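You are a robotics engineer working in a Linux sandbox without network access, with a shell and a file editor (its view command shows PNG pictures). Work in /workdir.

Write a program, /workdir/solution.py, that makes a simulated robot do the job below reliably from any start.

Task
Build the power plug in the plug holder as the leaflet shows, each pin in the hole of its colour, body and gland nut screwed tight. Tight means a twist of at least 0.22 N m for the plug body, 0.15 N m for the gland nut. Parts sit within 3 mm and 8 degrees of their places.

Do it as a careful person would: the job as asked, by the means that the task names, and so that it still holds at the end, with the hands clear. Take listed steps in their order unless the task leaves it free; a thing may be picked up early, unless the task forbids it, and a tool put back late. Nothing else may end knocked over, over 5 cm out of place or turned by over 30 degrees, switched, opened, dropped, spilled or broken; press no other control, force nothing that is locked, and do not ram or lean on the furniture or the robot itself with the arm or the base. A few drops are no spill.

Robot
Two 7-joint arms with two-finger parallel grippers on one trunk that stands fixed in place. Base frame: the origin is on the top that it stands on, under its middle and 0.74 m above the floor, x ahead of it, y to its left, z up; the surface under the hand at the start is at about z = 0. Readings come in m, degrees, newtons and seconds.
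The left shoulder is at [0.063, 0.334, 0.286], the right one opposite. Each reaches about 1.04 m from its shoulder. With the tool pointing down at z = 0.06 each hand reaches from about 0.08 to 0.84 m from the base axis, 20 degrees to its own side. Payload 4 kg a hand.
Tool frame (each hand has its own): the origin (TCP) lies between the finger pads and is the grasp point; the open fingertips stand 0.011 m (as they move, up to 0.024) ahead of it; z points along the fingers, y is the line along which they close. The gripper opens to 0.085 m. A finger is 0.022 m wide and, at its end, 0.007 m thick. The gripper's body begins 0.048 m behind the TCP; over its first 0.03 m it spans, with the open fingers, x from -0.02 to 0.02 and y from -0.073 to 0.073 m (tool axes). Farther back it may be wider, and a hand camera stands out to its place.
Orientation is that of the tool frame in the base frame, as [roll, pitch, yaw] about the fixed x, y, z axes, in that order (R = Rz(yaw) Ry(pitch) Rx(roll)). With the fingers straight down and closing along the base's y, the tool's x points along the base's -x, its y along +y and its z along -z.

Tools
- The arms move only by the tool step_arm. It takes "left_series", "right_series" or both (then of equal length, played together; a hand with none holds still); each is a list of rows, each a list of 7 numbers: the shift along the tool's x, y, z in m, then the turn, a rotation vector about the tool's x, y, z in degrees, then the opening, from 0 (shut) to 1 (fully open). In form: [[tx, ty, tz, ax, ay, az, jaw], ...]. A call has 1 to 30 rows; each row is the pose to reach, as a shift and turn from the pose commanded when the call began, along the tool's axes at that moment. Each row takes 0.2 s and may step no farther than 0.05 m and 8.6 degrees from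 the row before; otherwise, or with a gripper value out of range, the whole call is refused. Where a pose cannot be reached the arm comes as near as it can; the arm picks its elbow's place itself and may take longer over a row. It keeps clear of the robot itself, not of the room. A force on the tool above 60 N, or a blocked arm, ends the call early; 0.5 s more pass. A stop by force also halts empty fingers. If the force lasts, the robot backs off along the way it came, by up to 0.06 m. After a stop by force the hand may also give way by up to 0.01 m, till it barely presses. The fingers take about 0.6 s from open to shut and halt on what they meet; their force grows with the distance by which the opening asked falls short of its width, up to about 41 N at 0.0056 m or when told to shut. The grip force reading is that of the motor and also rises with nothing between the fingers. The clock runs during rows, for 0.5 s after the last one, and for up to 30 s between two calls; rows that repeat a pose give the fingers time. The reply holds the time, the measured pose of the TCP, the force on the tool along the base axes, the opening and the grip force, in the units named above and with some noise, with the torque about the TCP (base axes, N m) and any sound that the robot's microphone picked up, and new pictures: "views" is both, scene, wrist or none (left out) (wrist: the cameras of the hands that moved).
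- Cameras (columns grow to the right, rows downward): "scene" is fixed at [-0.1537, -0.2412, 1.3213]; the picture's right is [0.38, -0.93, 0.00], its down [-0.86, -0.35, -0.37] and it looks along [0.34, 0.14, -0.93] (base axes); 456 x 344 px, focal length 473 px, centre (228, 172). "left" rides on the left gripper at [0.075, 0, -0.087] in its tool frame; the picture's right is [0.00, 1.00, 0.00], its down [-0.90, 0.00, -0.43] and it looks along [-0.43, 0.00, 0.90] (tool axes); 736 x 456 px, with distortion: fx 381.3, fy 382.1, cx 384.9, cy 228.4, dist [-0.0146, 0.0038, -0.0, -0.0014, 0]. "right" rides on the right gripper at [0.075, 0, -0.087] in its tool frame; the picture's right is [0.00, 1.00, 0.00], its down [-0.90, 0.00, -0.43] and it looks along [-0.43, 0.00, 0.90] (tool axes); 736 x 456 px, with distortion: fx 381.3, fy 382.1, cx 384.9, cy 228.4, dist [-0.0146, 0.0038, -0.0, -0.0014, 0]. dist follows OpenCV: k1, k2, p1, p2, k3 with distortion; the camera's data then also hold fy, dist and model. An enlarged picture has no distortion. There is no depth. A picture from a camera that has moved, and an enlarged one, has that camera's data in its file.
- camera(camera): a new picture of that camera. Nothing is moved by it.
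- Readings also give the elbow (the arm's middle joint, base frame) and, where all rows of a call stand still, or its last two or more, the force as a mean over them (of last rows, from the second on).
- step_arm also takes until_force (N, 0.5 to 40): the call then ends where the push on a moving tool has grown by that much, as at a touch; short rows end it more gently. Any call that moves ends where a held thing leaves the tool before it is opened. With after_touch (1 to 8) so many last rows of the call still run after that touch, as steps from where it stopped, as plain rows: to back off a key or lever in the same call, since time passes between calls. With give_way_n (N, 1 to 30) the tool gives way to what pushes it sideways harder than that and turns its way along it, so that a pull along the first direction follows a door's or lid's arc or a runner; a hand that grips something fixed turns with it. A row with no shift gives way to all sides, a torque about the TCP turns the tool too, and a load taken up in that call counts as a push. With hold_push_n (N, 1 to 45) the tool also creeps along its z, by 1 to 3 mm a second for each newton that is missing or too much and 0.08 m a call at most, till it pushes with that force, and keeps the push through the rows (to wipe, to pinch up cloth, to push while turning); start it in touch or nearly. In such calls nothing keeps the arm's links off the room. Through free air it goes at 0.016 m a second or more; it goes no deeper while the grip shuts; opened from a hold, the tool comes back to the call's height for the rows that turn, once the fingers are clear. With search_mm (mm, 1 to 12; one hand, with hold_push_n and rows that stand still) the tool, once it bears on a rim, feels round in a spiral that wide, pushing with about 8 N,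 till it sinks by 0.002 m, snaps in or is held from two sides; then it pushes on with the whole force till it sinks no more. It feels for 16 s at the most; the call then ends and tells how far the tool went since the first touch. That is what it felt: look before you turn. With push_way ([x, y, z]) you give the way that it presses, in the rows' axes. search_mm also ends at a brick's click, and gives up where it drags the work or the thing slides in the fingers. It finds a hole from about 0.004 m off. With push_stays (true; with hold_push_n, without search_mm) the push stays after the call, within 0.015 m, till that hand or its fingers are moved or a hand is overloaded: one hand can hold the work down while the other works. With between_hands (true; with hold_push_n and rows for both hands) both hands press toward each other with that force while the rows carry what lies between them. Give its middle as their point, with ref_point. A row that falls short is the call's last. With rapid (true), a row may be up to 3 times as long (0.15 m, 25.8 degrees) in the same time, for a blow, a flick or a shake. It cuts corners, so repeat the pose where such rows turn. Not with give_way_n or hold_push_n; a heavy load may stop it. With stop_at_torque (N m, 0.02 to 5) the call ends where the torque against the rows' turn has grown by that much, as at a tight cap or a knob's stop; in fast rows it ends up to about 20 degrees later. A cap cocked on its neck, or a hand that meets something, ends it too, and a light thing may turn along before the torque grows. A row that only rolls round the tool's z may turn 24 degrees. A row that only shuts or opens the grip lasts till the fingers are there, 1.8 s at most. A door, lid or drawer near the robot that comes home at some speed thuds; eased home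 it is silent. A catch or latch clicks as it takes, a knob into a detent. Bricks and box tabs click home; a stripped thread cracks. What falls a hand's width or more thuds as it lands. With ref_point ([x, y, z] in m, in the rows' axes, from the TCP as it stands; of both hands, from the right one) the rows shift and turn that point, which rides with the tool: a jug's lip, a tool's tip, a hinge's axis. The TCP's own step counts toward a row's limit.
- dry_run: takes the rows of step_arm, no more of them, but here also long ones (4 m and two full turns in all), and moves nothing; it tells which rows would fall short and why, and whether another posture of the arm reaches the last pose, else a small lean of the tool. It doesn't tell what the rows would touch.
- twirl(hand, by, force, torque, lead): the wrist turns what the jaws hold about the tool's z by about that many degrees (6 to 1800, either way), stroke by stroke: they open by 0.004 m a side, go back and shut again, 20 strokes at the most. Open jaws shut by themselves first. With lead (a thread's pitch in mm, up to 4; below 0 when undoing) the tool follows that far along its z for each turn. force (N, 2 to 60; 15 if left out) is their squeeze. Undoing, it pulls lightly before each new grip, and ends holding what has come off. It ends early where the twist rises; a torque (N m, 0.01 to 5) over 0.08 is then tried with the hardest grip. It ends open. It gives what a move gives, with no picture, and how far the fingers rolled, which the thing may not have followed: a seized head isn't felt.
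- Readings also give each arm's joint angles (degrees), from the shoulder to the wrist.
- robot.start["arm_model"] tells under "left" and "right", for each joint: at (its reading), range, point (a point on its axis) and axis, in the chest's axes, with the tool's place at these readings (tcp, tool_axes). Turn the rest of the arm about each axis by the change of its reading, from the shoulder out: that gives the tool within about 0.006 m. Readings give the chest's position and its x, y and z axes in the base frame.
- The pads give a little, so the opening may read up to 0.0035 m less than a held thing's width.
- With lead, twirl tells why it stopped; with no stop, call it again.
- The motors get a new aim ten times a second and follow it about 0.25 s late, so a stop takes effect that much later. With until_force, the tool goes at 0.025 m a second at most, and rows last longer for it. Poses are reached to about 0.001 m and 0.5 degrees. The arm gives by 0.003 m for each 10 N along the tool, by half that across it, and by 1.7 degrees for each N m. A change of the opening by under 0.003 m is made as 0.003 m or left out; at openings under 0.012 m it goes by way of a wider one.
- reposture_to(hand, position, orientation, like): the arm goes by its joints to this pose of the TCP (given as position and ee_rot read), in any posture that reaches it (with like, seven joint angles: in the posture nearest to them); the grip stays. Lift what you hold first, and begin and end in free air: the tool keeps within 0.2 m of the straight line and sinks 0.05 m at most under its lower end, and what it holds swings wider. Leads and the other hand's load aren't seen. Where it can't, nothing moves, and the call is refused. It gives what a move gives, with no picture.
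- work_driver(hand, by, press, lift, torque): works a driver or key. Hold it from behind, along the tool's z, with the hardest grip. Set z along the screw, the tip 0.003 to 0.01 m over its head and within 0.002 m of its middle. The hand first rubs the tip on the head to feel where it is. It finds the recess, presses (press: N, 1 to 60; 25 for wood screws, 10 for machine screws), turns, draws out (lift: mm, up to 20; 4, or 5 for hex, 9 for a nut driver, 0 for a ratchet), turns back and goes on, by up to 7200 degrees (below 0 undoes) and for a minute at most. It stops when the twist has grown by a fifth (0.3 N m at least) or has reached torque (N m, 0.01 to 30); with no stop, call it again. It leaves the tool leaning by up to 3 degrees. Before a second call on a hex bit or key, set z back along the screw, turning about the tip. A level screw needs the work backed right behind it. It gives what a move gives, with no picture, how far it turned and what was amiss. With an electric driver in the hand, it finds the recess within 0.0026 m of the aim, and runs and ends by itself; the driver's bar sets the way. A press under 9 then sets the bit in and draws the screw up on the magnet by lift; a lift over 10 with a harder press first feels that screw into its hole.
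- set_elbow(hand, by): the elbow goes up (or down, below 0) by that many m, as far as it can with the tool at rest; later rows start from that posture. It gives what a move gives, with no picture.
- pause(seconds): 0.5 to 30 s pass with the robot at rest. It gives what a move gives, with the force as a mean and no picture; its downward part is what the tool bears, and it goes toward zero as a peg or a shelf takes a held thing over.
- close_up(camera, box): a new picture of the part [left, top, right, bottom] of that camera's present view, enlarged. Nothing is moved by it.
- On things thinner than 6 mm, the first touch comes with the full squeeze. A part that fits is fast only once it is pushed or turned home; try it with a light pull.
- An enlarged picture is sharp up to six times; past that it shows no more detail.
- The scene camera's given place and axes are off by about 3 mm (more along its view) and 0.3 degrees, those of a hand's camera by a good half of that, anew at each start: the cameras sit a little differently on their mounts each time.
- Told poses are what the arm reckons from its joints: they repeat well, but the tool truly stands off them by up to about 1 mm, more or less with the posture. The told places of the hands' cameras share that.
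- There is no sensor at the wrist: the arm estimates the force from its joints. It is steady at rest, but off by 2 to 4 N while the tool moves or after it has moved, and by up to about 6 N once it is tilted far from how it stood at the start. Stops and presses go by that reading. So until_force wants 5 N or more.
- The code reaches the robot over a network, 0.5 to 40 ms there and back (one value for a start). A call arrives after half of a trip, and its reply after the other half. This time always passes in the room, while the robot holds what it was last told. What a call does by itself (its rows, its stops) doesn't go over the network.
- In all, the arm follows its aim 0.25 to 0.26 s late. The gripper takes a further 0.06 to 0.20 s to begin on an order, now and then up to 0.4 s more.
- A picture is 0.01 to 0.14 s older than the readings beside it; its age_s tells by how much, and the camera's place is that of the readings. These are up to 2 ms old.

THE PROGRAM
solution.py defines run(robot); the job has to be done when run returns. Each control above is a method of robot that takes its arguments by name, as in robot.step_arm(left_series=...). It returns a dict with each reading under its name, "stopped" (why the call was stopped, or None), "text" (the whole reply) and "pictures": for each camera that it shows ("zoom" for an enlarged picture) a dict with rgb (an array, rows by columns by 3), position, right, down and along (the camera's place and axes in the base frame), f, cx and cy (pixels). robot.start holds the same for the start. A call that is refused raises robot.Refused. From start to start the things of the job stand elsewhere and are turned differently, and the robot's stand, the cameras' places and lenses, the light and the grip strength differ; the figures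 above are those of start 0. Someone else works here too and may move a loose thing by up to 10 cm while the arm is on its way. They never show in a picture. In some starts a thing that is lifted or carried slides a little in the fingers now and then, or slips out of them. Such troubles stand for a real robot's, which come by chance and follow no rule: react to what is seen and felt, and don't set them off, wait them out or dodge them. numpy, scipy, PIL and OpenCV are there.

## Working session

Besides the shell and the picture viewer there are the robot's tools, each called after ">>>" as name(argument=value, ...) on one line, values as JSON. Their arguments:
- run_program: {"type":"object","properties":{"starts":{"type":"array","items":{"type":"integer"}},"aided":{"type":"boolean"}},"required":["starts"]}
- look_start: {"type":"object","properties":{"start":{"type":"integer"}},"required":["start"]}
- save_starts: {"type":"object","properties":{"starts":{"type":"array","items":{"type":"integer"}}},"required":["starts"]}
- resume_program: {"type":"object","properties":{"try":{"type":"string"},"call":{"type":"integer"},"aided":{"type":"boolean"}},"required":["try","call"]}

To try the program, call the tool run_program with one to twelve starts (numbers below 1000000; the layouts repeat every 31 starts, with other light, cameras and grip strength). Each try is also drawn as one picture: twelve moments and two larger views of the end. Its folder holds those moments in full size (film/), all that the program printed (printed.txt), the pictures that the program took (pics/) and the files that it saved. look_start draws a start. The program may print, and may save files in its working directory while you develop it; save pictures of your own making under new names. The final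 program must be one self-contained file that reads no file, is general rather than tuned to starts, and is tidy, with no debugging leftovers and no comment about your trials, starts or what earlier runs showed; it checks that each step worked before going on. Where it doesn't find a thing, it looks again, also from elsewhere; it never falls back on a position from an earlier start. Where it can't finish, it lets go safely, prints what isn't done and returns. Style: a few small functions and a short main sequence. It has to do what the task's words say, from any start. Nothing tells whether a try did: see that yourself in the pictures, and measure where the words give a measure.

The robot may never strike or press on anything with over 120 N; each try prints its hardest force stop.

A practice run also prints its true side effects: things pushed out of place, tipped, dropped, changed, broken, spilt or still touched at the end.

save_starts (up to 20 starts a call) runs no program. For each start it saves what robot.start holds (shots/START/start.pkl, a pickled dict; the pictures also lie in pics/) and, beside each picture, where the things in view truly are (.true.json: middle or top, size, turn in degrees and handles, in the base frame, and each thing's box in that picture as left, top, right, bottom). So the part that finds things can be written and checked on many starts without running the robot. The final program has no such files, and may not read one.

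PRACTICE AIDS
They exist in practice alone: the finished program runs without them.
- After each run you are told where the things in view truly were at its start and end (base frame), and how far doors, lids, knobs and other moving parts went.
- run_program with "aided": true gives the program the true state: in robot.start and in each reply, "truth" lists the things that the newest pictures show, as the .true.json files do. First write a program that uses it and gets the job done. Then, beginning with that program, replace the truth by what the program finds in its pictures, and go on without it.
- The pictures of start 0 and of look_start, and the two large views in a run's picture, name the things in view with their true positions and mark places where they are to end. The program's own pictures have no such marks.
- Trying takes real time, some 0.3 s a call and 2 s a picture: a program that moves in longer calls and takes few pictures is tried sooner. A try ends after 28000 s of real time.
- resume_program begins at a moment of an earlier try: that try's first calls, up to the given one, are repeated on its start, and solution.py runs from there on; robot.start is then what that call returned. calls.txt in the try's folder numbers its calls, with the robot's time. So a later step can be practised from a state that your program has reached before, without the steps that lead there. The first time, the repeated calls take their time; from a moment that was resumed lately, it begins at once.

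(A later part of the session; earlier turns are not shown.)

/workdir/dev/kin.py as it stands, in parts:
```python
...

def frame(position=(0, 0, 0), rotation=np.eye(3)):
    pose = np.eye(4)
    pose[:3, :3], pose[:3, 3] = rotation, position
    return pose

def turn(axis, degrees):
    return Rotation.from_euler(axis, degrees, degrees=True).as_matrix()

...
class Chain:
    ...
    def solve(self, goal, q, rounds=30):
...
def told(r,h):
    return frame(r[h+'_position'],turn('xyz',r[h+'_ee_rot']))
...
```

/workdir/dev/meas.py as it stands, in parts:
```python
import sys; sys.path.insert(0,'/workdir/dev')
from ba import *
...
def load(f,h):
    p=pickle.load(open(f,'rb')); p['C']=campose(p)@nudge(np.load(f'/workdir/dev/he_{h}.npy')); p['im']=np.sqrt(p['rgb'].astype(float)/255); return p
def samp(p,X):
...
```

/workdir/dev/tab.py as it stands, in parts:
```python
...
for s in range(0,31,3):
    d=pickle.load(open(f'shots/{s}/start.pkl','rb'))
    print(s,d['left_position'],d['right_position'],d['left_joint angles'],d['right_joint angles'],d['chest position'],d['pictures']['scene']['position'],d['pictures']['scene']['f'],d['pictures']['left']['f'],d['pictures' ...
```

```bash
cd /workdir; cat > dev/vis.py <<'E'
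class View:
    """A picture together with its camera."""

    def __init__(self, picture, mount=np.eye(4)):
        self.lens = np.array([[picture["f"], 0, picture["cx"]], [0, picture.get("fy", picture["f"]), picture["cy"]], [0, 0, 1.0]])
        self.lens[:2, 2] -= 0.5
        self.rgb = np.ascontiguousarray(picture["rgb"])
        if "dist" in picture:
            self.rgb = cv2.undistort(self.rgb, self.lens, np.array(picture["dist"], float))
        axes = Rotation.from_matrix(np.array([picture["right"], picture["down"], picture["along"]]).T).as_matrix()
        self.pose = frame(picture["position"], axes) @ mount
        self.eye = self.pose[:3, 3]
        tone = cv2.GaussianBlur(np.sqrt(self.rgb.astype(np.float32) / 255 + 0.01), (0, 0), 0.8)
        self.slopes = [cv2.Sobel(tone, cv2.CV_32F, i, 1 - i, scale=1 / 8) for i in (1, 0)]

    def pixels(self, points):
        seen = (np.asarray(points) - self.eye) @ self.pose[:3, :3] @ self.lens.T
        return seen[..., :2] / np.maximum(seen[..., 2:], 1e-6)

    def at_height(self, pixels, z):
        rays = np.insert(np.asarray(pixels, float), 2, 1, axis=-1) @ np.linalg.inv(self.lens).T @ self.pose[:3, :3].T
        return self.eye + rays * ((z - self.eye[2]) / rays[..., 2:])

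    def shows(self, pixels, border=2):
        return ((pixels >= border) & (pixels < np.array(self.rgb.shape[1::-1]) - border)).all(-1)

    def contrast(self, pixels, normals):
        """How sharply the colour changes along the normals, and not across them."""
        du, dv = (sample(slope, pixels) for slope in self.slopes)
        along = np.linalg.norm(du * normals[..., :1] + dv * normals[..., 1:], axis=-1)
        across = np.linalg.norm(dv * normals[..., :1] - du * normals[..., 1:], axis=-1)
        return np.maximum(along - across, 0)


def sample(image, pixels):
    grid = pixels.reshape(-1, pixels.shape[-2], 2).astype(np.float32)
    return cv2.remap(image, grid, None, cv2.INTER_LINEAR).reshape(pixels.shape[:-1] + image.shape[2:])


def carry(pose, points):
    return np.asarray(points) @ pose[:3, :3].T + pose[:3, 3]


def circle(r, z, x=0.0, y=0.0):
    angles = np.linspace(0, 2 * np.pi, int(np.clip(3 * r, 14, 60)) + 1)
    middles = angles[1:, None] + [-0.01, 0.01]
    return np.stack([x + r * np.cos(middles), y + r * np.sin(middles), z + 0 * middles], -1)


def line(*corners):
    pieces = []
    for a, b in zip(np.array(corners[:-1], float), np.array(corners[1:], float)):
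        length = np.linalg.norm(b - a)
        count = int(np.clip(length / 1.5, 2, 24))
        pieces.append(a + (b - a) * ((np.arange(count)[:, None] + 0.5) / count + np.array([-0.1, 0.1]) / length)[..., None])
    return np.concatenate(pieces)


class Shape:
    """A turned part: its outline as (radius, height), further edges, and a slot towards +x. All in mm."""

    def __init__(self, outline, marks=(), slot=(0, 0), smooth=()):
        self.outline = np.array(outline, float)
        self.radius, self.height = self.outline.max(0) / 1000
        self.slot = slot
        self.section = cv2.erode(cv2.fillPoly(np.zeros((1000, 700), np.uint8), [np.int32(self.outline * 10 + [0, 50])], 1), np.ones((5, 5)))
        rims = np.concatenate([circle(r, z) for r, z in outline if r > 0 and (r, z) not in smooth])
        self.fixed = np.concatenate([rims[~self.in_slot(rims[:, 0])], *marks])

    def in_slot(self, mm):
        return (mm[..., 0] > 0) & (np.abs(mm[..., 1]) < self.slot[0]) & (mm[..., 2] > self.slot[1])

    def holds(self, points):
        mm = 1000 * points
        row = np.clip(10 * mm[..., 2] + 50.5, 0, 999).astype(int)
        column = np.clip(10 * np.hypot(mm[..., 0], mm[..., 1]) + 0.5, 0, 699).astype(int)
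        return (self.section[row, column] > 0) & ~self.in_slot(mm)

    def edges(self, eye):
        """Short pieces of the rims, marks and flanks as they show from the eye."""
        pieces = [self.fixed]
        for (r0, z0), (r1, z1) in zip(self.outline[:-1], self.outline[1:]):
            if z1 - z0 > 2:
                cosine = (r0 + (r1 - r0) / (z1 - z0) * (1000 * eye[2] - z0)) / (1000 * np.hypot(eye[0], eye[1]) + 1e-6)
                for side in (-1, 1) if abs(cosine) < 0.9 else ():
                    angle = np.arctan2(eye[1], eye[0]) + side * np.arccos(cosine)
                    pieces.append(line(*[(r * np.cos(angle), r * np.sin(angle), z) for r, z in ((r0, z0), (r1, z1))]))
        return np.concatenate(pieces) / 1000


def visible_edges(view, pieces, hiding=()):
    """The edges of the (shape, pose) pieces that neither they nor the hiding ones cover."""
    edges = np.concatenate([carry(pose, shape.edges(carry(np.linalg.inv(pose), view.eye))) for shape, pose in pieces])
    edges = edges[view.shows(view.pixels(edges[:, 0]))]
    rays = view.eye - edges[:, 0]
    steps = np.r_[0.0004:0.004:0.0006, 0.004:0.13:0.0016][:, None, None]
    probes = edges[:, 0] + steps * rays / np.linalg.norm(rays, axis=1, keepdims=True)
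    free = np.ones(len(edges), bool)
    for shape, pose in [*pieces, *hiding]:
        free &= ~shape.holds(carry(np.linalg.inv(pose), probes)).any(0)
    return edges[free]


def traces(view, edges):
    """Where the edges lie in the picture, and their normals there."""
    ends = view.pixels(edges)
    normals = (ends[:, 1] - ends[:, 0])[:, ::-1] * [1, -1]
    return ends.mean(1), normals / (np.linalg.norm(normals, axis=1, keepdims=True) + 1e-9)


def nudge(six, pivot=np.eye(4)):
    """The motion by a shift and a rotation vector, given in the axes of the pivot."""
    return pivot @ frame(six[:3], Rotation.from_rotvec(six[3:]).as_matrix()) @ np.linalg.inv(pivot)


def sway(view, points, pivot):
    """How the points move in the picture with each of the six motions about the pivot."""
    return np.stack([view.pixels(carry(nudge(six, pivot), points)) - view.pixels(points) for six in 1e-5 * np.eye(6)], -1) / 1e-5


def best_shift(view, edges, pivot, spread):
    """The motion, within the spread, whose shift in the picture lays the edges on most contrast."""
    if not hasattr(view, "maps"):
        du, dv = (cv2.resize(slope, None, fx=0.5, fy=0.5, interpolation=cv2.INTER_AREA) for slope in view.slopes)
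        power = [np.linalg.norm(du * np.cos(a) + dv * np.sin(a), axis=2) for a in np.arange(12) * np.pi / 12]
        clear = [np.maximum(power[i] - power[i - 6], 0) for i in range(12)]
        view.maps = np.stack([cv2.GaussianBlur(c / (c + 0.015), (0, 0), 1.0) for c in clear])
    pixels, normals = traces(view, edges)
    gain = sway(view, edges[:, 0], pivot).mean(0) * spread
    cover = gain @ gain.T + np.eye(2)
    wide, high = np.minimum(1.5 * np.sqrt(np.diag(cover)), 100).astype(int)
    maps = np.pad(view.maps, ((0, 0), (high, high + 1), (wide, wide + 1)))
    kinds = np.round(np.arctan2(normals[:, 1], normals[:, 0]) * 12 / np.pi).astype(int) % 12
    votes = sum(maps[k, v:v + 2 * high + 1, u:u + 2 * wide + 1] for k, (u, v) in zip(kinds, np.round((pixels - 0.5) / 2).astype(int)))
    shifts = 2.0 * np.stack(np.meshgrid(np.arange(-wide, wide + 1), np.arange(-high, high + 1)), -1)
    votes = votes * (1 - 0.02 * np.sum(shifts @ np.linalg.inv(cover) * shifts, -1))
    best = np.unravel_index(votes.argmax(), votes.shape)
    return spread * (gain.T @ np.linalg.solve(cover, shifts[best])), votes[best] / len(edges)


def fit(view, pieces, pivot, spread, hiding=(), tries=(np.zeros(6),)):
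    """The motion that lays the pieces on the picture's edges, and the share of their edges found there.

    The spread holds the doubt about the pose, in mm and degrees along the axes of the pivot."""
    spread = np.r_[np.array(spread[:3]) / 1000, np.radians(spread[3:])]
    starts = []
    for six in tries:
        edges = visible_edges(view, [(shape, nudge(six, pivot) @ pose) for shape, pose in pieces], hiding)
        if len(edges) > 20:
            shift, votes = best_shift(view, edges, pivot, spread * [1, 1, 1, 0, 0, 0])
            starts.append((votes, six + shift, six))
    results = [(0.0, np.eye(4))]
    for _, six, prior in sorted(starts, key=lambda start: -start[0])[:3]:
        for width in (6, 4, 2.5, 1.5):
            edges = visible_edges(view, [(shape, nudge(six, pivot) @ pose) for shape, pose in pieces], hiding)
            if len(edges) < 20:
                break
            pixels, normals = traces(view, edges)
            gain = np.einsum("ni,nij->nj", normals, sway(view, edges[:, 0], pivot)) * spread
            offsets = np.linspace(-3 * width, 3 * width, 31)
            contrast = view.contrast(pixels[:, None] + offsets[:, None] * normals[:, None], normals[:, None])
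            step = np.zeros(6)
            for _ in range(6):
                near = contrast ** 2 * np.exp(-0.5 * ((offsets - (gain @ step)[:, None]) / width) ** 2) + 1e-12
                weight = near.max(1) / (near.max(1) + 0.015 ** 2) / width ** 2
                pull = gain.T @ (weight * (near @ offsets) / near.sum(1)) - 4 * (six - prior) / (spread + 1e-12)
                step = np.linalg.solve(gain.T * weight @ gain + 4 * np.eye(6), pull)
            six = six + step * spread
        else:
            peak = contrast[:, 12:19].max(1)
            results.append((np.mean(peak / (peak + 0.01) * (peak >= 0.8 * contrast[:, 5:26].max(1))), nudge(six, pivot)))
    return max(results, key=lambda result: result[0])[::-1]
E
cat > dev/shapes0.py <<'E'
def around(r): return [(r*np.cos(a),r*np.sin(a)) for a in np.radians(72*np.arange(5))]
G=dict(
 shell=[(24.3,0),(28,0),(28,40),(29.5,42),(29.5,48),(25.8,48),(25.8,63.2),(25.2,64),(24.2,64),(23.1,62.8),(23.1,48),(20.2,48),(20.2,42),(24.3,42)],
 carrier=[(0,0),(22,0),(22.7,0.7),(22.7,30),(0,30)],
 retainer=[(0,0),(24.4,0),(24.4,11.5),(23.9,12),(0,12)],
 ring=[(26.2,0),(29.6,0),(29.6,7.5),(29.1,8),(26.7,8),(26.2,7.5)],
 cage=[(11.9,0),(14.1,0),(14.1,23.5),(13.6,24),(12.5,24),(11.9,23.2)],
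 grommet=[(7,0),(10.7,0),(11.5,1),(11.5,16),(13.5,16),(13.5,24),(12.4,25),(7.8,25),(7,24.2)],
 nut=[(18,0),(22.5,0),(22.5,29.5),(20.3,33),(9,33),(9,28),(18,28)],
 holder=[(0,0),(37,0),(37,12),(37,33),(36.5,33.5),(30,33.5),(28.6,32),(28.6,12),(0,12)],
 pin=[(0,0),(2.5,0),(2.5,61),(6.5,61),(6.5,63.5),(5.25,63.5),(5.25,81.5),(4.2,83),(2.5,83),(2.5,75),(0,75)],
 body=[(26,0),(29.5,0),(29.5,42),(19,63),(19,66),(17.5,66),(17.5,79),(14.5,79),(14.5,60),(26,40)],
)
E
cat > dev/geo.py <<'E'
import sys; sys.path.insert(0,'/workdir/dev')
from kin import *
exec(open('/workdir/dev/vis.py').read()); exec(open('/workdir/dev/shapes0.py').read())
def view(f,h):
    he=np.load(f'/workdir/dev/he_{h}.npy'); v=View(pickle.load(open(f,'rb')),nudge(he)); v.lens[:2,2]+=0.5; return v
def draw(v,edges,s=2,col=(0,255,255)):
    im=cv2.resize(v.rgb[:,:,::-1],None,fx=s,fy=s,interpolation=cv2.INTER_CUBIC)
    for u in (v.pixels(edges.mean(1))+.5)*s-.5: cv2.circle(im,tuple(np.int32(u*8)),8,col,-1,cv2.LINE_AA,3)
    return im
def crop(v,edges,im,s=2,m=25):
    u=v.pixels(edges[:,0])*s; a=np.maximum(u.min(0)-m,0).astype(int); b=(u.max(0)+m).astype(int)
    return im[a[1]:b[1],a[0]:b[0]][::-1,::-1]
def tile(ims,H=600,W=1900):
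    ims=[cv2.resize(i,None,fx=H/i.shape[0],fy=H/i.shape[0],interpolation=cv2.INTER_AREA)[:H] for i in ims]
    rows=[[]]
    for i in ims:
        if sum(j.shape[1] for j in rows[-1])+i.shape[1]>W and rows[-1]: rows.append([])
        rows[-1].append(i)
    rows=[np.hstack(r) for r in rows]; w=max(r.shape[1] for r in rows)
    return np.vstack([np.pad(r,((0,0),(0,w-r.shape[1]),(0,0))) for r in rows])
def refine(build,x,views,poses,spreads,sig=0.5):
    """x: parameter vector in mm; build(x)->Shape"""
    x=np.array(x,float); x0=x.copy()
    for width in (4,3,2,1.5,1.5,1.2,1.2,1.2):
        A=[];b=[]
        for k,v in enumerate(views):
            sh=build(x)
            if width in(4,2,1.2):
                m,sc=fit(v,[(sh,poses[k])],poses[k],spreads[k] if width==4 else np.minimum(spreads[k],.5)); poses[k]=m@poses[k]
            eye=carry(np.linalg.inv(poses[k]),v.eye); E=carry(poses[k],sh.edges(eye)); vis=visible_edges(v,[(sh,poses[k])])
            idx=np.array([np.abs(E[:,0]-e[0]).sum(1).argmin() for e in vis]); px,nn=traces(v,E[idx]); J=[]
            for j in range(len(x)):
                y=x.copy(); y[j]+=1e-5; E2=carry(poses[k],build(y).edges(eye))
                J.append(((traces(v,E2[idx])[0]-px)*nn).sum(1)/1e-5 if len(E2)==len(E) else 0*px[:,0])
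            off=np.linspace(-3*width,3*width,31); c=v.contrast(px[:,None]+off[:,None]*nn[:,None],nn[:,None])
            near=c**2*np.exp(-.5*(off/width)**2)+1e-12; w=np.sqrt(near.max(1)/(near.max(1)+.015**2))
            A.append(np.array(J).T*w[:,None]); b.append(w*(near@off)/near.sum(1))
        A=np.vstack(A);b=np.concatenate(b); H=A.T@A+np.eye(len(x))/sig**2
        x=x+1.3*np.linalg.solve(H,A.T@b-(x-x0)/sig**2)
    return x,np.sqrt(np.diag(np.linalg.inv(H)))
E
cat > dev/g1.py <<'E'
from geo import *
A='runs/005_start0/'; B='runs/006_start0/'; C='runs/008_start0/'
ims=[]
for n,c,yaw,vs,slot in [('shell',(.2615,.003),79,[(A+'plug_shell_top','left'),(B+'shell_side','left')],(7,48.5)),
  ('holder',(.24,.125),180,[(C+'cal_left_0.11_30','left'),(C+'cal_right_0.2_120','right')],(9,12.5)),
  ('pin',(.23,-.172),0,[(B+'pins_side','left')],(0,0)),
  ('grommet',(.403,-.171),0,[(B+'grommet_side','left')],(0,0)),
  ('nut',(.102,-.142),0,[(B+'nut_side','left')],(0,0)),
  ('body',None,0,[(A+'plug_body_top','left'),(B+'body_side','right')],(0,0))]:
    sh=Shape(G[n],slot=slot)
    for f,h in vs:
        v=view(f+'.pkl',h)
        if n=='body':
            R=turn('z',155)@turn('y',90); P=frame(np.array([.317,.335,.0295])-R[:,2]*.0395,R); m,s=fit(v,[(sh,P)],frame([.317,.335,.03]),[3,3,.5,0,0,3])
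        else:
            P=frame([*c,0.006 if n=='pin' else 0],turn('z',yaw)); m,s=fit(v,[(sh,P)],P,[2,2,.3,0,0,0])
        P=m@P; E=visible_edges(v,[(sh,P)]); print(n,P[:3,3],round(s,2)); ims.append(crop(v,E,draw(v,E)))
cv2.imwrite('dev/a.png',tile(ims,620))
E
python3 dev/g1.py
```

```text
shell [0.2624 0.0026 0.    ] 0.65
shell [0.2608 0.0036 0.0014] 0.37
holder [0.2422 0.1236 0.0005] 0.23
holder [0.2381 0.1255 0.0007] 0.2
pin [ 0.2278 -0.1748  0.0063] 0.41
grommet [ 0.4029 -0.1715  0.0006] 0.61
nut [ 0.1014 -0.1422  0.0007] 0.71
body [0.3536 0.3199 0.0308] 0.5
body [0.3522 0.3185 0.0299] 0.57
```

View /workdir/dev/a.png

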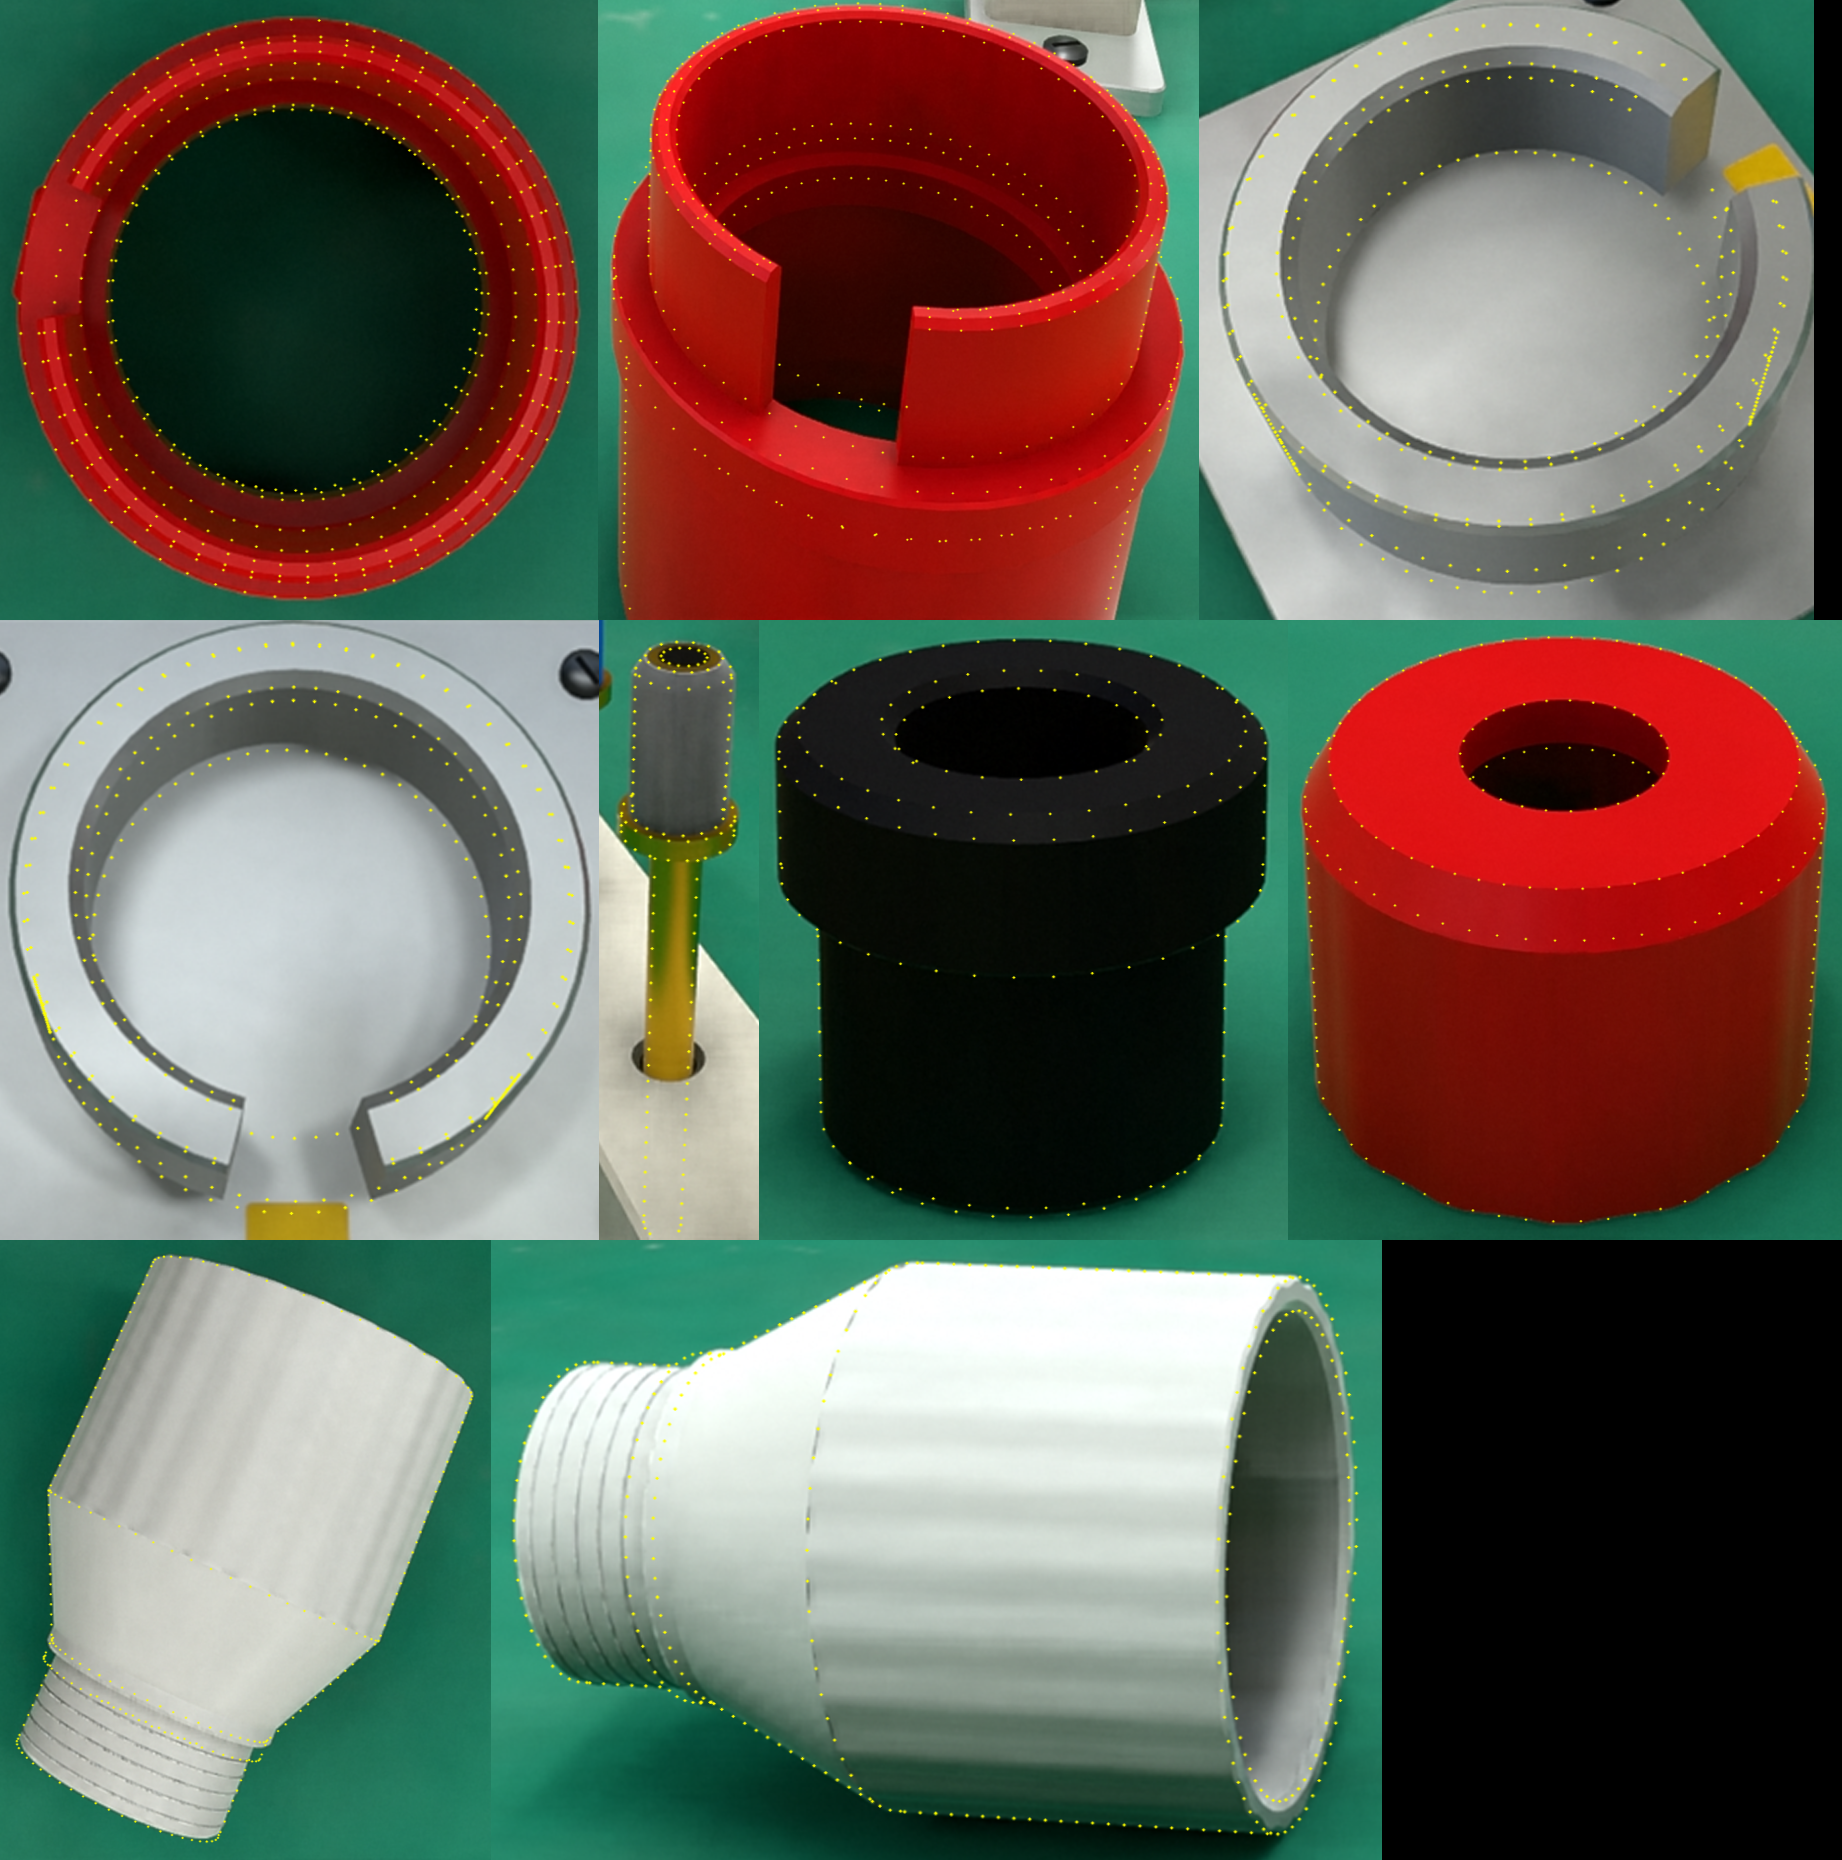

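```bash
cd /workdir; cat > dev/g2.py <<'E'
from geo import *
import glob
A='runs/005_start0/'; B='runs/006_start0/'; C='runs/008_start0/'
def holder(x):
    ro,zt,ri,rc,zc,zp,a,b,sx,sy,sz,sr,m0,m1,mw,ang,co=x
    t=np.radians(ang*2); c,s=np.cos(t),np.sin(t)
    marks=[line((i*a,-b+6,zp),(i*a,b-6,zp)) for i in(-1,1)]+[line((-a+6,i*b,zp),(a-6,i*b,zp)) for i in (-1,1)]
    marks+=[circle(sr,sz,i*sx,j*sy) for i in(-1,1) for j in(-1,1)]+[line((m0,-mw,zp),(m1,-mw,zp),(m1,mw,zp),(m0,mw,zp),(m0,-mw,zp))]
    marks+=[line(((ro-co)*c,j*(ro-co)*s,zt),(rc*c,j*rc*s,zt)) for j in(-1,1)]
    return Shape([(ri,zp),(ro,zp),(ro,zt-co),(ro-co,zt),(rc,zt),(ri,zc)],marks,slot=(10.5,0))
def shell(x):
    rb,rc,zc,zs,rn,zn,rt0,rt1,ri,zi,zl,rl,rbi,w=x
    marks=[line((np.sqrt(rn**2-w**2),j*w,zs),(np.sqrt(rn**2-w**2),j*w,zn)) for j in(-1,1)]
    return Shape([(rbi,0),(rb,0),(rb,zc-2),(rc,zc),(rc,zs),(rn,zs),(rn,zn),(rt0,64),(rt1,64),(ri,zi),(ri,zl),(rl,zl),(rl,zl-3),(rbi,zl-3)],marks,slot=(7,48.5),smooth=[(rb,zc-2),(rc,zc),(rl,zl-3),(rbi,zl-3)])
def carrier(x):
    r,c,R,ro,ri,rg,k,w,cb=x
    marks=[circle(ro,30,*p) for p in around(R)]+[circle(ri if i else rg,30,*p) for i,p in enumerate(around(R))]+[line((22.2,-w,30),(k,-w,30),(k,w,30),(22.2,w,30))]
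    return Shape([(0,0),(r-cb,0),(r,cb),(r,30-c),(r-c,30),(0,30)],marks)
def retainer(x):
    r,c,R,ro,ri,zi,h=x
    return Shape([(0,0),(r,0),(r,h-c),(r-c,h),(0,h)],[circle(ro,h,*p) for p in around(R)]+[circle(ri,zi,*p) for p in around(R)])
def ring(x):
    ri,ro,c,ci,h=x
    return Shape([(ri,0),(ro,0),(ro,h-c),(ro-c,h),(ri+ci,h),(ri,h-ci)])
def cage(x):
    ri,ro,c,ci,h=x
    return Shape([(ri,0),(ro,0),(ro,h-c),(ro-c,h),(ri+ci,h),(ri,h-ci)])
def grommet(x):
    ri,rs,cb,zf,ro,c,ci,h=x
    return Shape([(ri,0),(rs-cb,0),(rs,cb),(rs,zf),(ro,zf),(ro,h-c),(ro-c,h),(ri+ci,h),(ri,h-ci)])
def nut(x):
    ro,zc,rt,h,ri,zi=x
    return Shape([(18,0),(ro,0),(ro,zc),(rt,h),(ri,h),(ri,zi),(18,zi)])
def body(x):
    ri,ro,z1,r2,z2,z3,r4,h=x
    return Shape([(ri,0),(ro,0),(ro,z1),(r2,z2),(r2,z3),(r4,z3),(r4,h),(14.5,h),(14.5,60),(ri,40)])
def pin(x):
    rs,zc,rc,zc2,rh,zh,rt,ri=x
    return Shape([(0,0),(rs,0),(rs,zc),(rc,zc),(rc,zc2),(rh,zc2),(rh,zh),(rt,83),(ri,83),(ri,75),(0,75)])
ims=[]
J=[(holder,[39.3,35,29.2,31,33,12,48.5,54.5,40.1,46.1,13,3.7,39.5,48,6,7.5,.5],(.24,.125,0),180,[(f[:-4],f.split('_')[2]) for f in sorted(glob.glob(C+'cal*.pkl'))]),
 (shell,[28.5,29.5,42,48,25.8,63.2,25.2,24.2,23.1,62.8,44.5,20.2,24.3,6.6],(.2615,.003,0),79,[(A+'plug_shell_top','left'),(B+'shell_side','left')]),
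 (carrier,[22.7,.3,15,7,4.4,5.4,25.5,5.5,.7],(.109,.140,0),81,[(A+'contact_carrier_top','left'),(B+'carrier_side','right')]),
 (retainer,[24.4,.5,15,6.6,5.9,11.3,12],(.408,.107,0),-113,[(A+'pin_retainer_top','left'),(B+'ret_side','right')]),
 (ring,[26.2,29.6,.5,.5,8],(.108,.028,0),0,[(A+'sealing_ring_top','left'),(B+'ring_side','right')]),
 (cage,[11.9,14.1,.5,.7,24],(.447,-.343,0),0,[(B+'cage_side','left')]),
 (grommet,[7,11.5,1,16,13.5,1,.8,25],(.403,-.171,0),0,[(A+'cable_grommet_top','right'),(B+'grommet_side','left')]),
 (nut,[22.5,28.5,20.3,33,9,28.5],(.102,-.142,0),0,[(A+'gland_nut_top','right'),(B+'nut_side','left')]),
 (pin,[2.7,61,6.5,63.5,5.25,81.5,4.2,2.5],(.228,-.174,.006),0,[(B+'pins_side','left')]),
 (body,[26.5,29.3,42,18.5,62,65,17,78.5],None,0,[(A+'plug_body_top','left'),(B+'body_side','right')])]
for b,x,c,yaw,vs in J:
    if len(sys.argv)>1 and b.__name__ not in sys.argv: continue
    V=[view(f+'.pkl',h) for f,h in vs]
    if c is None:
        R=turn('z',155)@turn('y',90); P=[frame(np.array([.317,.335,.0295])-R[:,2]*.0395,R) for v in V]; S=[[.2,2,2,2,0,0]]*len(V)
    else: P=[frame(c,turn('z',yaw)) for v in V]; S=[[2,2,.2,0,0,2*(yaw!=0)]]*len(V)
    x,sd=refine(b,x,V,P,S); print(b.__name__,np.round(x,2),'\n   sd',np.round(sd,2),'z',np.round([p[2,3]*1e3 for p in P],1),'yaw',np.round([np.degrees(np.arctan2(p[1,0],p[0,0])) for p in P][:3],1))
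    for v,p in list(zip(V,P))[-1:]:
        E=visible_edges(v,[(b(x),p)]); ims.append(crop(v,E,draw(v,E)))
cv2.imwrite('dev/a.png',tile(ims[:5],500,1700))
E
python3 dev/g2.py
```

```text
holder [38.45 35.31 30.06 31.08 30.78 10.09 50.35 56.39 40.25 46.3  11.88  4.07 38.53 48.55  6.92  7.41  0.21] 
   sd [0.01 0.02 0.01 0.01 0.04 0.03 0.01 0.01 0.02 0.02 0.04 0.01 0.03 0.03 0.02 0.02 0.01] z [ 0.6  0.4  0.3  0.6 -0.1 -0.1 -0.4 -0.   0.7  0.5  0.7  0.2  0.1 -0.2 -0.1 -0.3] yaw [-180.  -179.9 -179.9]
shell [28.97 29.83 42.   47.02 25.86 63.24 25.18 23.96 23.27 63.2  44.02 20.13 25.05  6.55] 
   sd [0.02 0.02 0.5  0.04 0.01 0.03 0.02 0.02 0.01 0.03 0.05 0.02 0.05 0.02] z [0.1 1.1] yaw [79.2 78.5]
carrier [22.73  0.11 15.28  7.14  4.57  5.6  25.05  5.41  1.24] 
   sd [0.01 0.02 0.01 0.01 0.02 0.03 0.05 0.06 0.03] z [ 0.6 -0.3] yaw [80.7 80.6]
retainer [24.41 -0.07 15.29  6.01  6.01 11.31 11.44] 
   sd [0.01 0.02 0.01 0.01 0.01 0.02 0.02] z [ 0.9 -0.5] yaw [-113.2 -113.3]
ring [26.26 29.65 -0.03 -0.01  7.34] 
   sd [0.01 0.01 0.02 0.02 0.02] z [0.5 0.1] yaw [0. 0.]
cage [11.96 14.25  0.79  1.16 24.2 ] 
   sd [0.02 0.01 0.02 0.03 0.01] z [0.4] yaw [0.]
grommet [ 7.11 11.42  0.69 16.09 13.56  0.15  0.62 24.71] 
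   sd [0.02 0.02 0.03 0.03 0.01 0.02 0.02 0.02] z [0.2 0.4] yaw [0. 0.]
nut [22.78 28.45 20.23 32.99  8.98 28.53] 
   sd [0.01 0.03 0.01 0.02 0.02 0.06] z [0.  0.5] yaw [0. 0.]
pin [ 2.97 61.05  6.78 63.95  5.73 81.85  3.82  3.71] 
   sd [0.04 0.11 0.05 0.07 0.04 0.09 0.08 0.09] z [6.1] yaw [0.]
body [27.23 29.52 42.07 18.81 64.11 64.23 17.38 78.88] 
   sd [0.06 0.02 0.05 0.04 0.04 0.04 0.03 0.04] z [30.8 30.1] yaw [155. 155.]
```

View /workdir/dev/a.png

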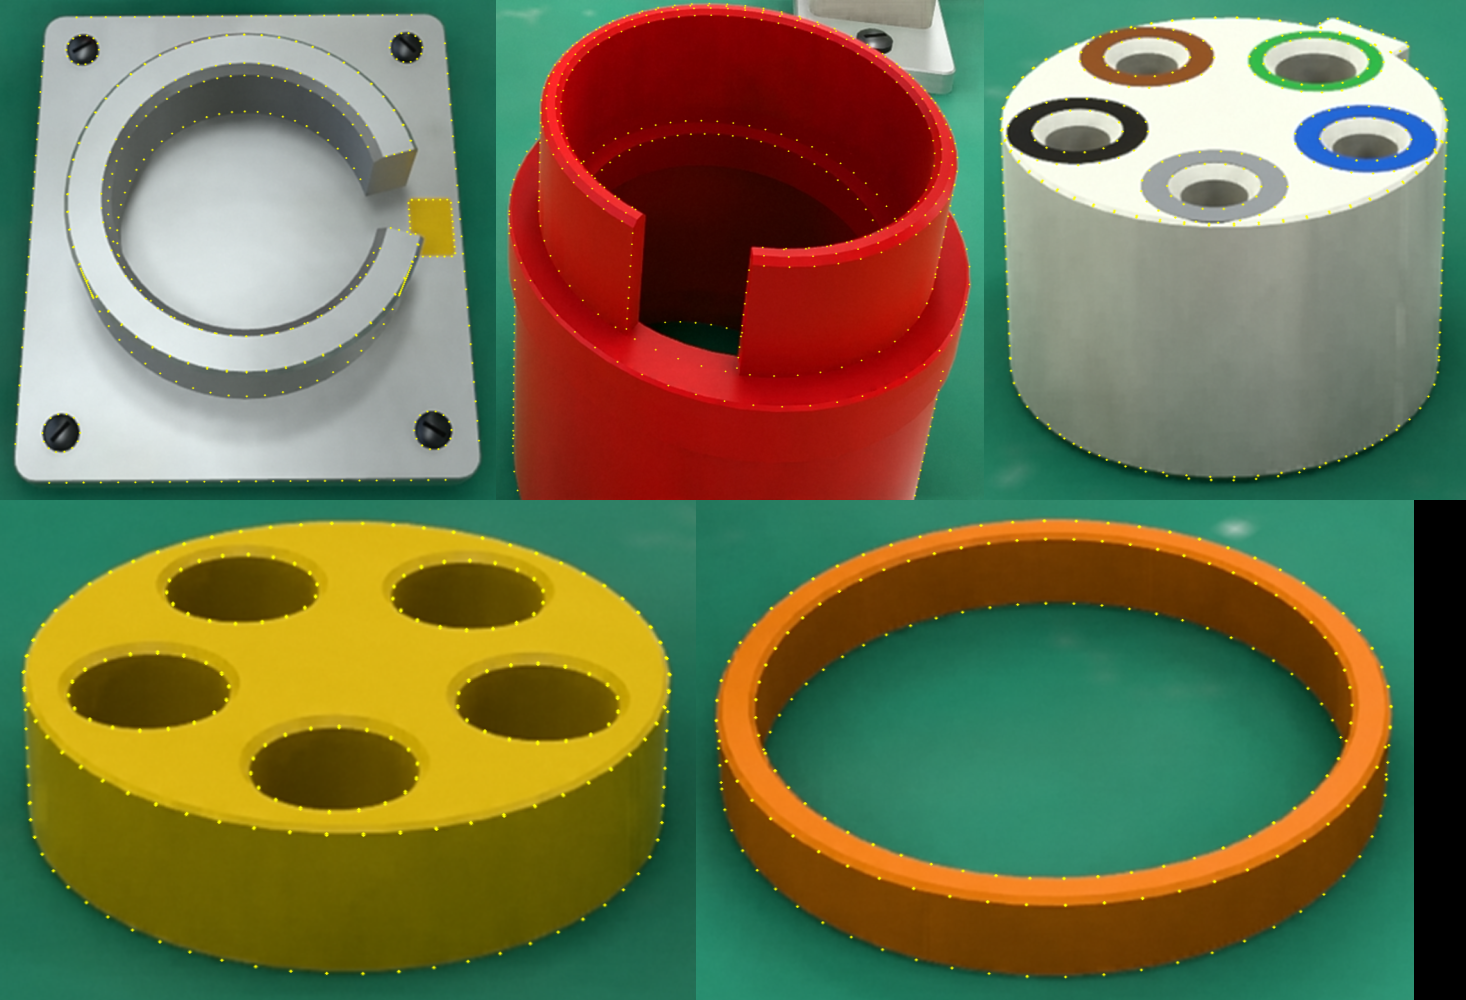

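```bash
cd /workdir; cat > dev/g3.py <<'E'
from geo import *
p=pickle.load(open('runs/008_start0/fing_right_1.pkl','rb')); p2=pickle.load(open('shots/7/start.pkl','rb'))
ims=[]
for pic,T,he in ((p,p['tool'],nudge(np.load('dev/he_right.npy'))),(p2['pictures']['left'],told(p2,'left'),np.eye(4))):
    v=View(pic,he); v.rgb=np.uint8(255*(v.rgb/255)**0.5)
    w=42.55; E=[]
    for s in(-1,1):
        E+=[line((11,s*w,-26.5),(11,s*w,11),(-11,s*w,11),(-11,s*w,-26.5),(11,s*w,-26.5),(11,s*(w+6.5),-26.5),(11,s*(w+6.5),11),(11,s*w,11))]
    E=carry(T,np.concatenate(E)/1000)
    im=draw(v,E,4); ims+=[im[1080:1800,560:1060],im[1080:1800,2020:2520]]
cv2.imwrite('dev/a.png',np.hstack(ims))
E
python3 dev/g3.py
```

```text
(no output)
```

View /workdir/dev/a.png

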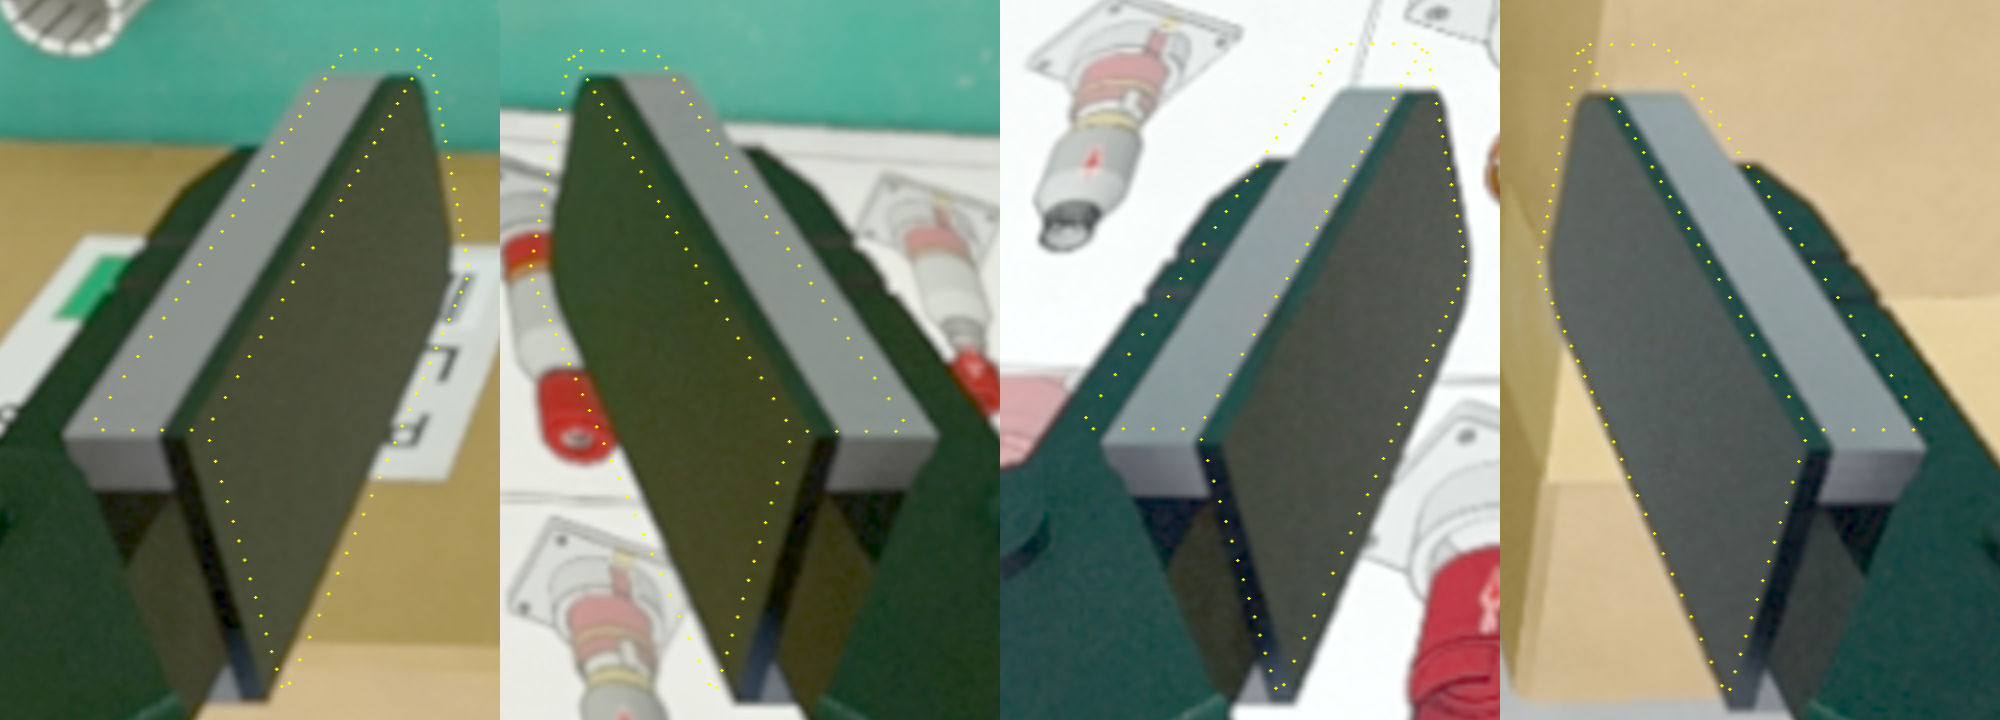

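```bash
cd /workdir; cat > dev/g4.py <<'E'
from geo import *
class Wire:
    def __init__(s,E): s.E=E
    def edges(s,eye): return s.E/1000
    def holds(s,p): return np.zeros(p.shape[:-1],bool)
def pads(x):
    w,g,o,top,tip,zt,xn,xf,sl=x
    E=[]
    for s in(-1,1):
        E+=[line((xn,s*(o+sl),5),(xn,s*o,top),(xn,s*g,top)),line((xn,s*(g+sl),5),(xn,s*g,top),(xf,s*g,top)),line((xf,s*w,top),(xf,s*(w+sl),5)),
            line((-6,s*(w+sl),tip),(6,s*(w+sl),tip)),line((10,s*(w+1),zt),(10,s*(o-1),zt))]
    return Wire(np.concatenate(E))
V=[];T=[]
for s in range(31):
    d=pickle.load(open(f'shots/{s}/start.pkl','rb'))
    for h in('left','right'):
        v=View(d['pictures'][h]); V.append(v)
        T.append(v.pose@np.linalg.inv(frame([0.075,0,-0.0873],Rotation.from_matrix(np.array([[0,1,0],[-0.9028,0,-0.43],[-0.43,0,0.9028]]).T).as_matrix())))
x=np.array([42.55,43.9,50.2,-27,10.6,9.3,11,-11,0.0])
for it in range(3):
    P=[];S=[]
    for v,t in zip(V,T):
        m,s=fit(v,[(pads(x),t)],v.pose,[1.2,1.2,1.2,.12,.12,.12]); P.append(m@t); S.append(s)
    six=np.array([np.r_[(D:=np.linalg.inv(v.pose)@t@np.linalg.inv(p)@v.pose)[:3,3]*1e3,Rotation.from_matrix(D[:3,:3]).as_rotvec(degrees=True)] for v,t,p in zip(V,T,P)])
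    off=np.array([(np.linalg.inv(t)@p)[:3,3]*1e3 for t,p in zip(T,P)])
    print('score',np.percentile(S,[0,10,50]),'mean',six.mean(0),'sd',six.std(0),'tool off',off.mean(0))
    x,sd=refine(pads,x,V[::2],P[::2],[[.1,.1,.1,.02,.02,.02]]*31); print(np.round(x,2))
print(six[:2], np.load('dev/he_left.npy')*np.r_[[1e3]*3,[57.3]*3], np.load('dev/he_right.npy')*np.r_[[1e3]*3,[57.3]*3],sep='\n')
print(np.round(off[:,1],1))
E
time python3 dev/g4.py
```

```text
score [0.3412 0.4165 0.5951] mean [-0.1385 -0.0072 -0.3558  0.0137 -0.0048 -0.0023] sd [1.0345 0.9393 1.9414 0.0203 0.0249 0.0246] tool off [-0.1798  0.1466  0.2997]
[ 42.71  43.82  48.97 -27.12  10.62   9.04  11.67 -10.62  -0.01]
score [0.7215 0.76   0.8492] mean [-0.1374 -0.0694 -0.2957  0.002  -0.0046 -0.0024] sd [1.0276 0.9295 1.9702 0.0204 0.0244 0.0248] tool off [-0.1921  0.1452  0.2341]
[ 42.65  43.65  48.77 -27.29  10.53   9.09  11.93 -10.49  -0.02]
score [0.7223 0.7584 0.8439] mean [-0.1366 -0.0998 -0.2293  0.0021 -0.0046 -0.0024] sd [1.0239 0.9263 1.9634 0.0205 0.0246 0.0245] tool off [-0.1913  0.1445  0.1609]
[ 42.58  43.45  48.55 -27.48  10.42   9.16  12.21 -10.34  -0.02]
[[ 0.8081  1.4239  2.2139 -0.0075  0.0234  0.005 ]
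 [-0.0513 -0.7825  0.2928  0.0166 -0.007   0.0012]]
[ 0.5871  2.8665  0.2063  0.1248  0.0835 -0.0023]
[-0.0245  0.0842 -1.0905  0.0421 -0.0222 -0.0412]
[-0.8  0.1  1.6 -0.1  0.8  0.2  0.5  2.8 -1.9 -0.4  1.2 -1.7 -2.3 -0.9  0.8  1.9 -0.   1.4  0.6  0.3  1.3 -0.2 -0.9  1.7  0.7  0.2  1.3 -0.9  0.7 -1.1 -0.9  1.   0.9  0.9 -1.8  2.   1.  -0.8 -0.2
  0.6 -0.  -0.6  1.1 -0.4  1.6 -0.3 -0.7  1.5  0.4  0.3 -0.5 -1.2  0.3 -0.6 -1.8  0.2  1.3 -0.8 -0.7 -1.1  0.8  0.6]
real	0m16.013s
user	0m14.540s
sys	0m1.337s
```

```bash
cd /workdir; python3 - <<'E'
s=open('dev/g4.py').read()
s=s.replace("    E=[]\n    for s in(-1,1):","    xn,xf,sl=11,-11,0\n    E=[]\n    for s in(-1,1):").replace("x=np.array([42.55,43.9,50.2,-27,10.6,9.3,11,-11,0.0])","x=np.array([42.7,43.9,49.1,-27,10.6,9.0,11,-11,0.0])")
s=s.replace("print(np.round(off[:,1],1))","ims=[]\nfor k in (1,14):\n    im=draw(V[k],carry(P[k],pads(x).E/1000),4); ims+=[im[1080:1800,560:1060],im[1080:1800,2020:2520]]\ncv2.imwrite('dev/a.png',cv2.resize(np.hstack(ims),None,fx=.8,fy=.8))")
open('dev/g4.py','w').write(s)
E
python3 dev/g4.py
```

```text
score [0.7111 0.7566 0.84  ] mean [-0.1377  0.3605 -0.0728  0.0027 -0.0046 -0.0021] sd [1.0293 0.9317 1.9736 0.0206 0.0242 0.0248] tool off [0.2908 0.1456 0.2168]
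[ 42.66  43.94  49.11 -26.88  10.6    8.47  11.   -11.     0.  ]
score [0.706  0.7594 0.8396] mean [-0.1368  0.3415 -0.0616 -0.0035 -0.0043 -0.0013] sd [1.0297 0.9288 1.9415 0.0201 0.0241 0.025 ] tool off [0.2879 0.1446 0.2066]
[ 42.66  43.94  49.11 -26.78  10.58   8.44  11.   -11.     0.  ]
score [0.7112 0.7546 0.8308] mean [-0.137   0.3221 -0.0223 -0.004  -0.0042 -0.0013] sd [1.0304 0.9322 1.914  0.0201 0.0239 0.0249] tool off [0.2881 0.1447 0.1634]
[ 42.66  43.94  49.11 -26.72  10.63   8.5   11.   -11.     0.  ]
[[ 0.8127  1.8253  2.5109 -0.0117  0.0229  0.005 ]
 [-0.0512 -0.3934  0.5639  0.0117 -0.007   0.0011]]
[ 0.5871  2.8665  0.2063  0.1248  0.0835 -0.0023]
[-0.0245  0.0842 -1.0905  0.0421 -0.0222 -0.0412]
```

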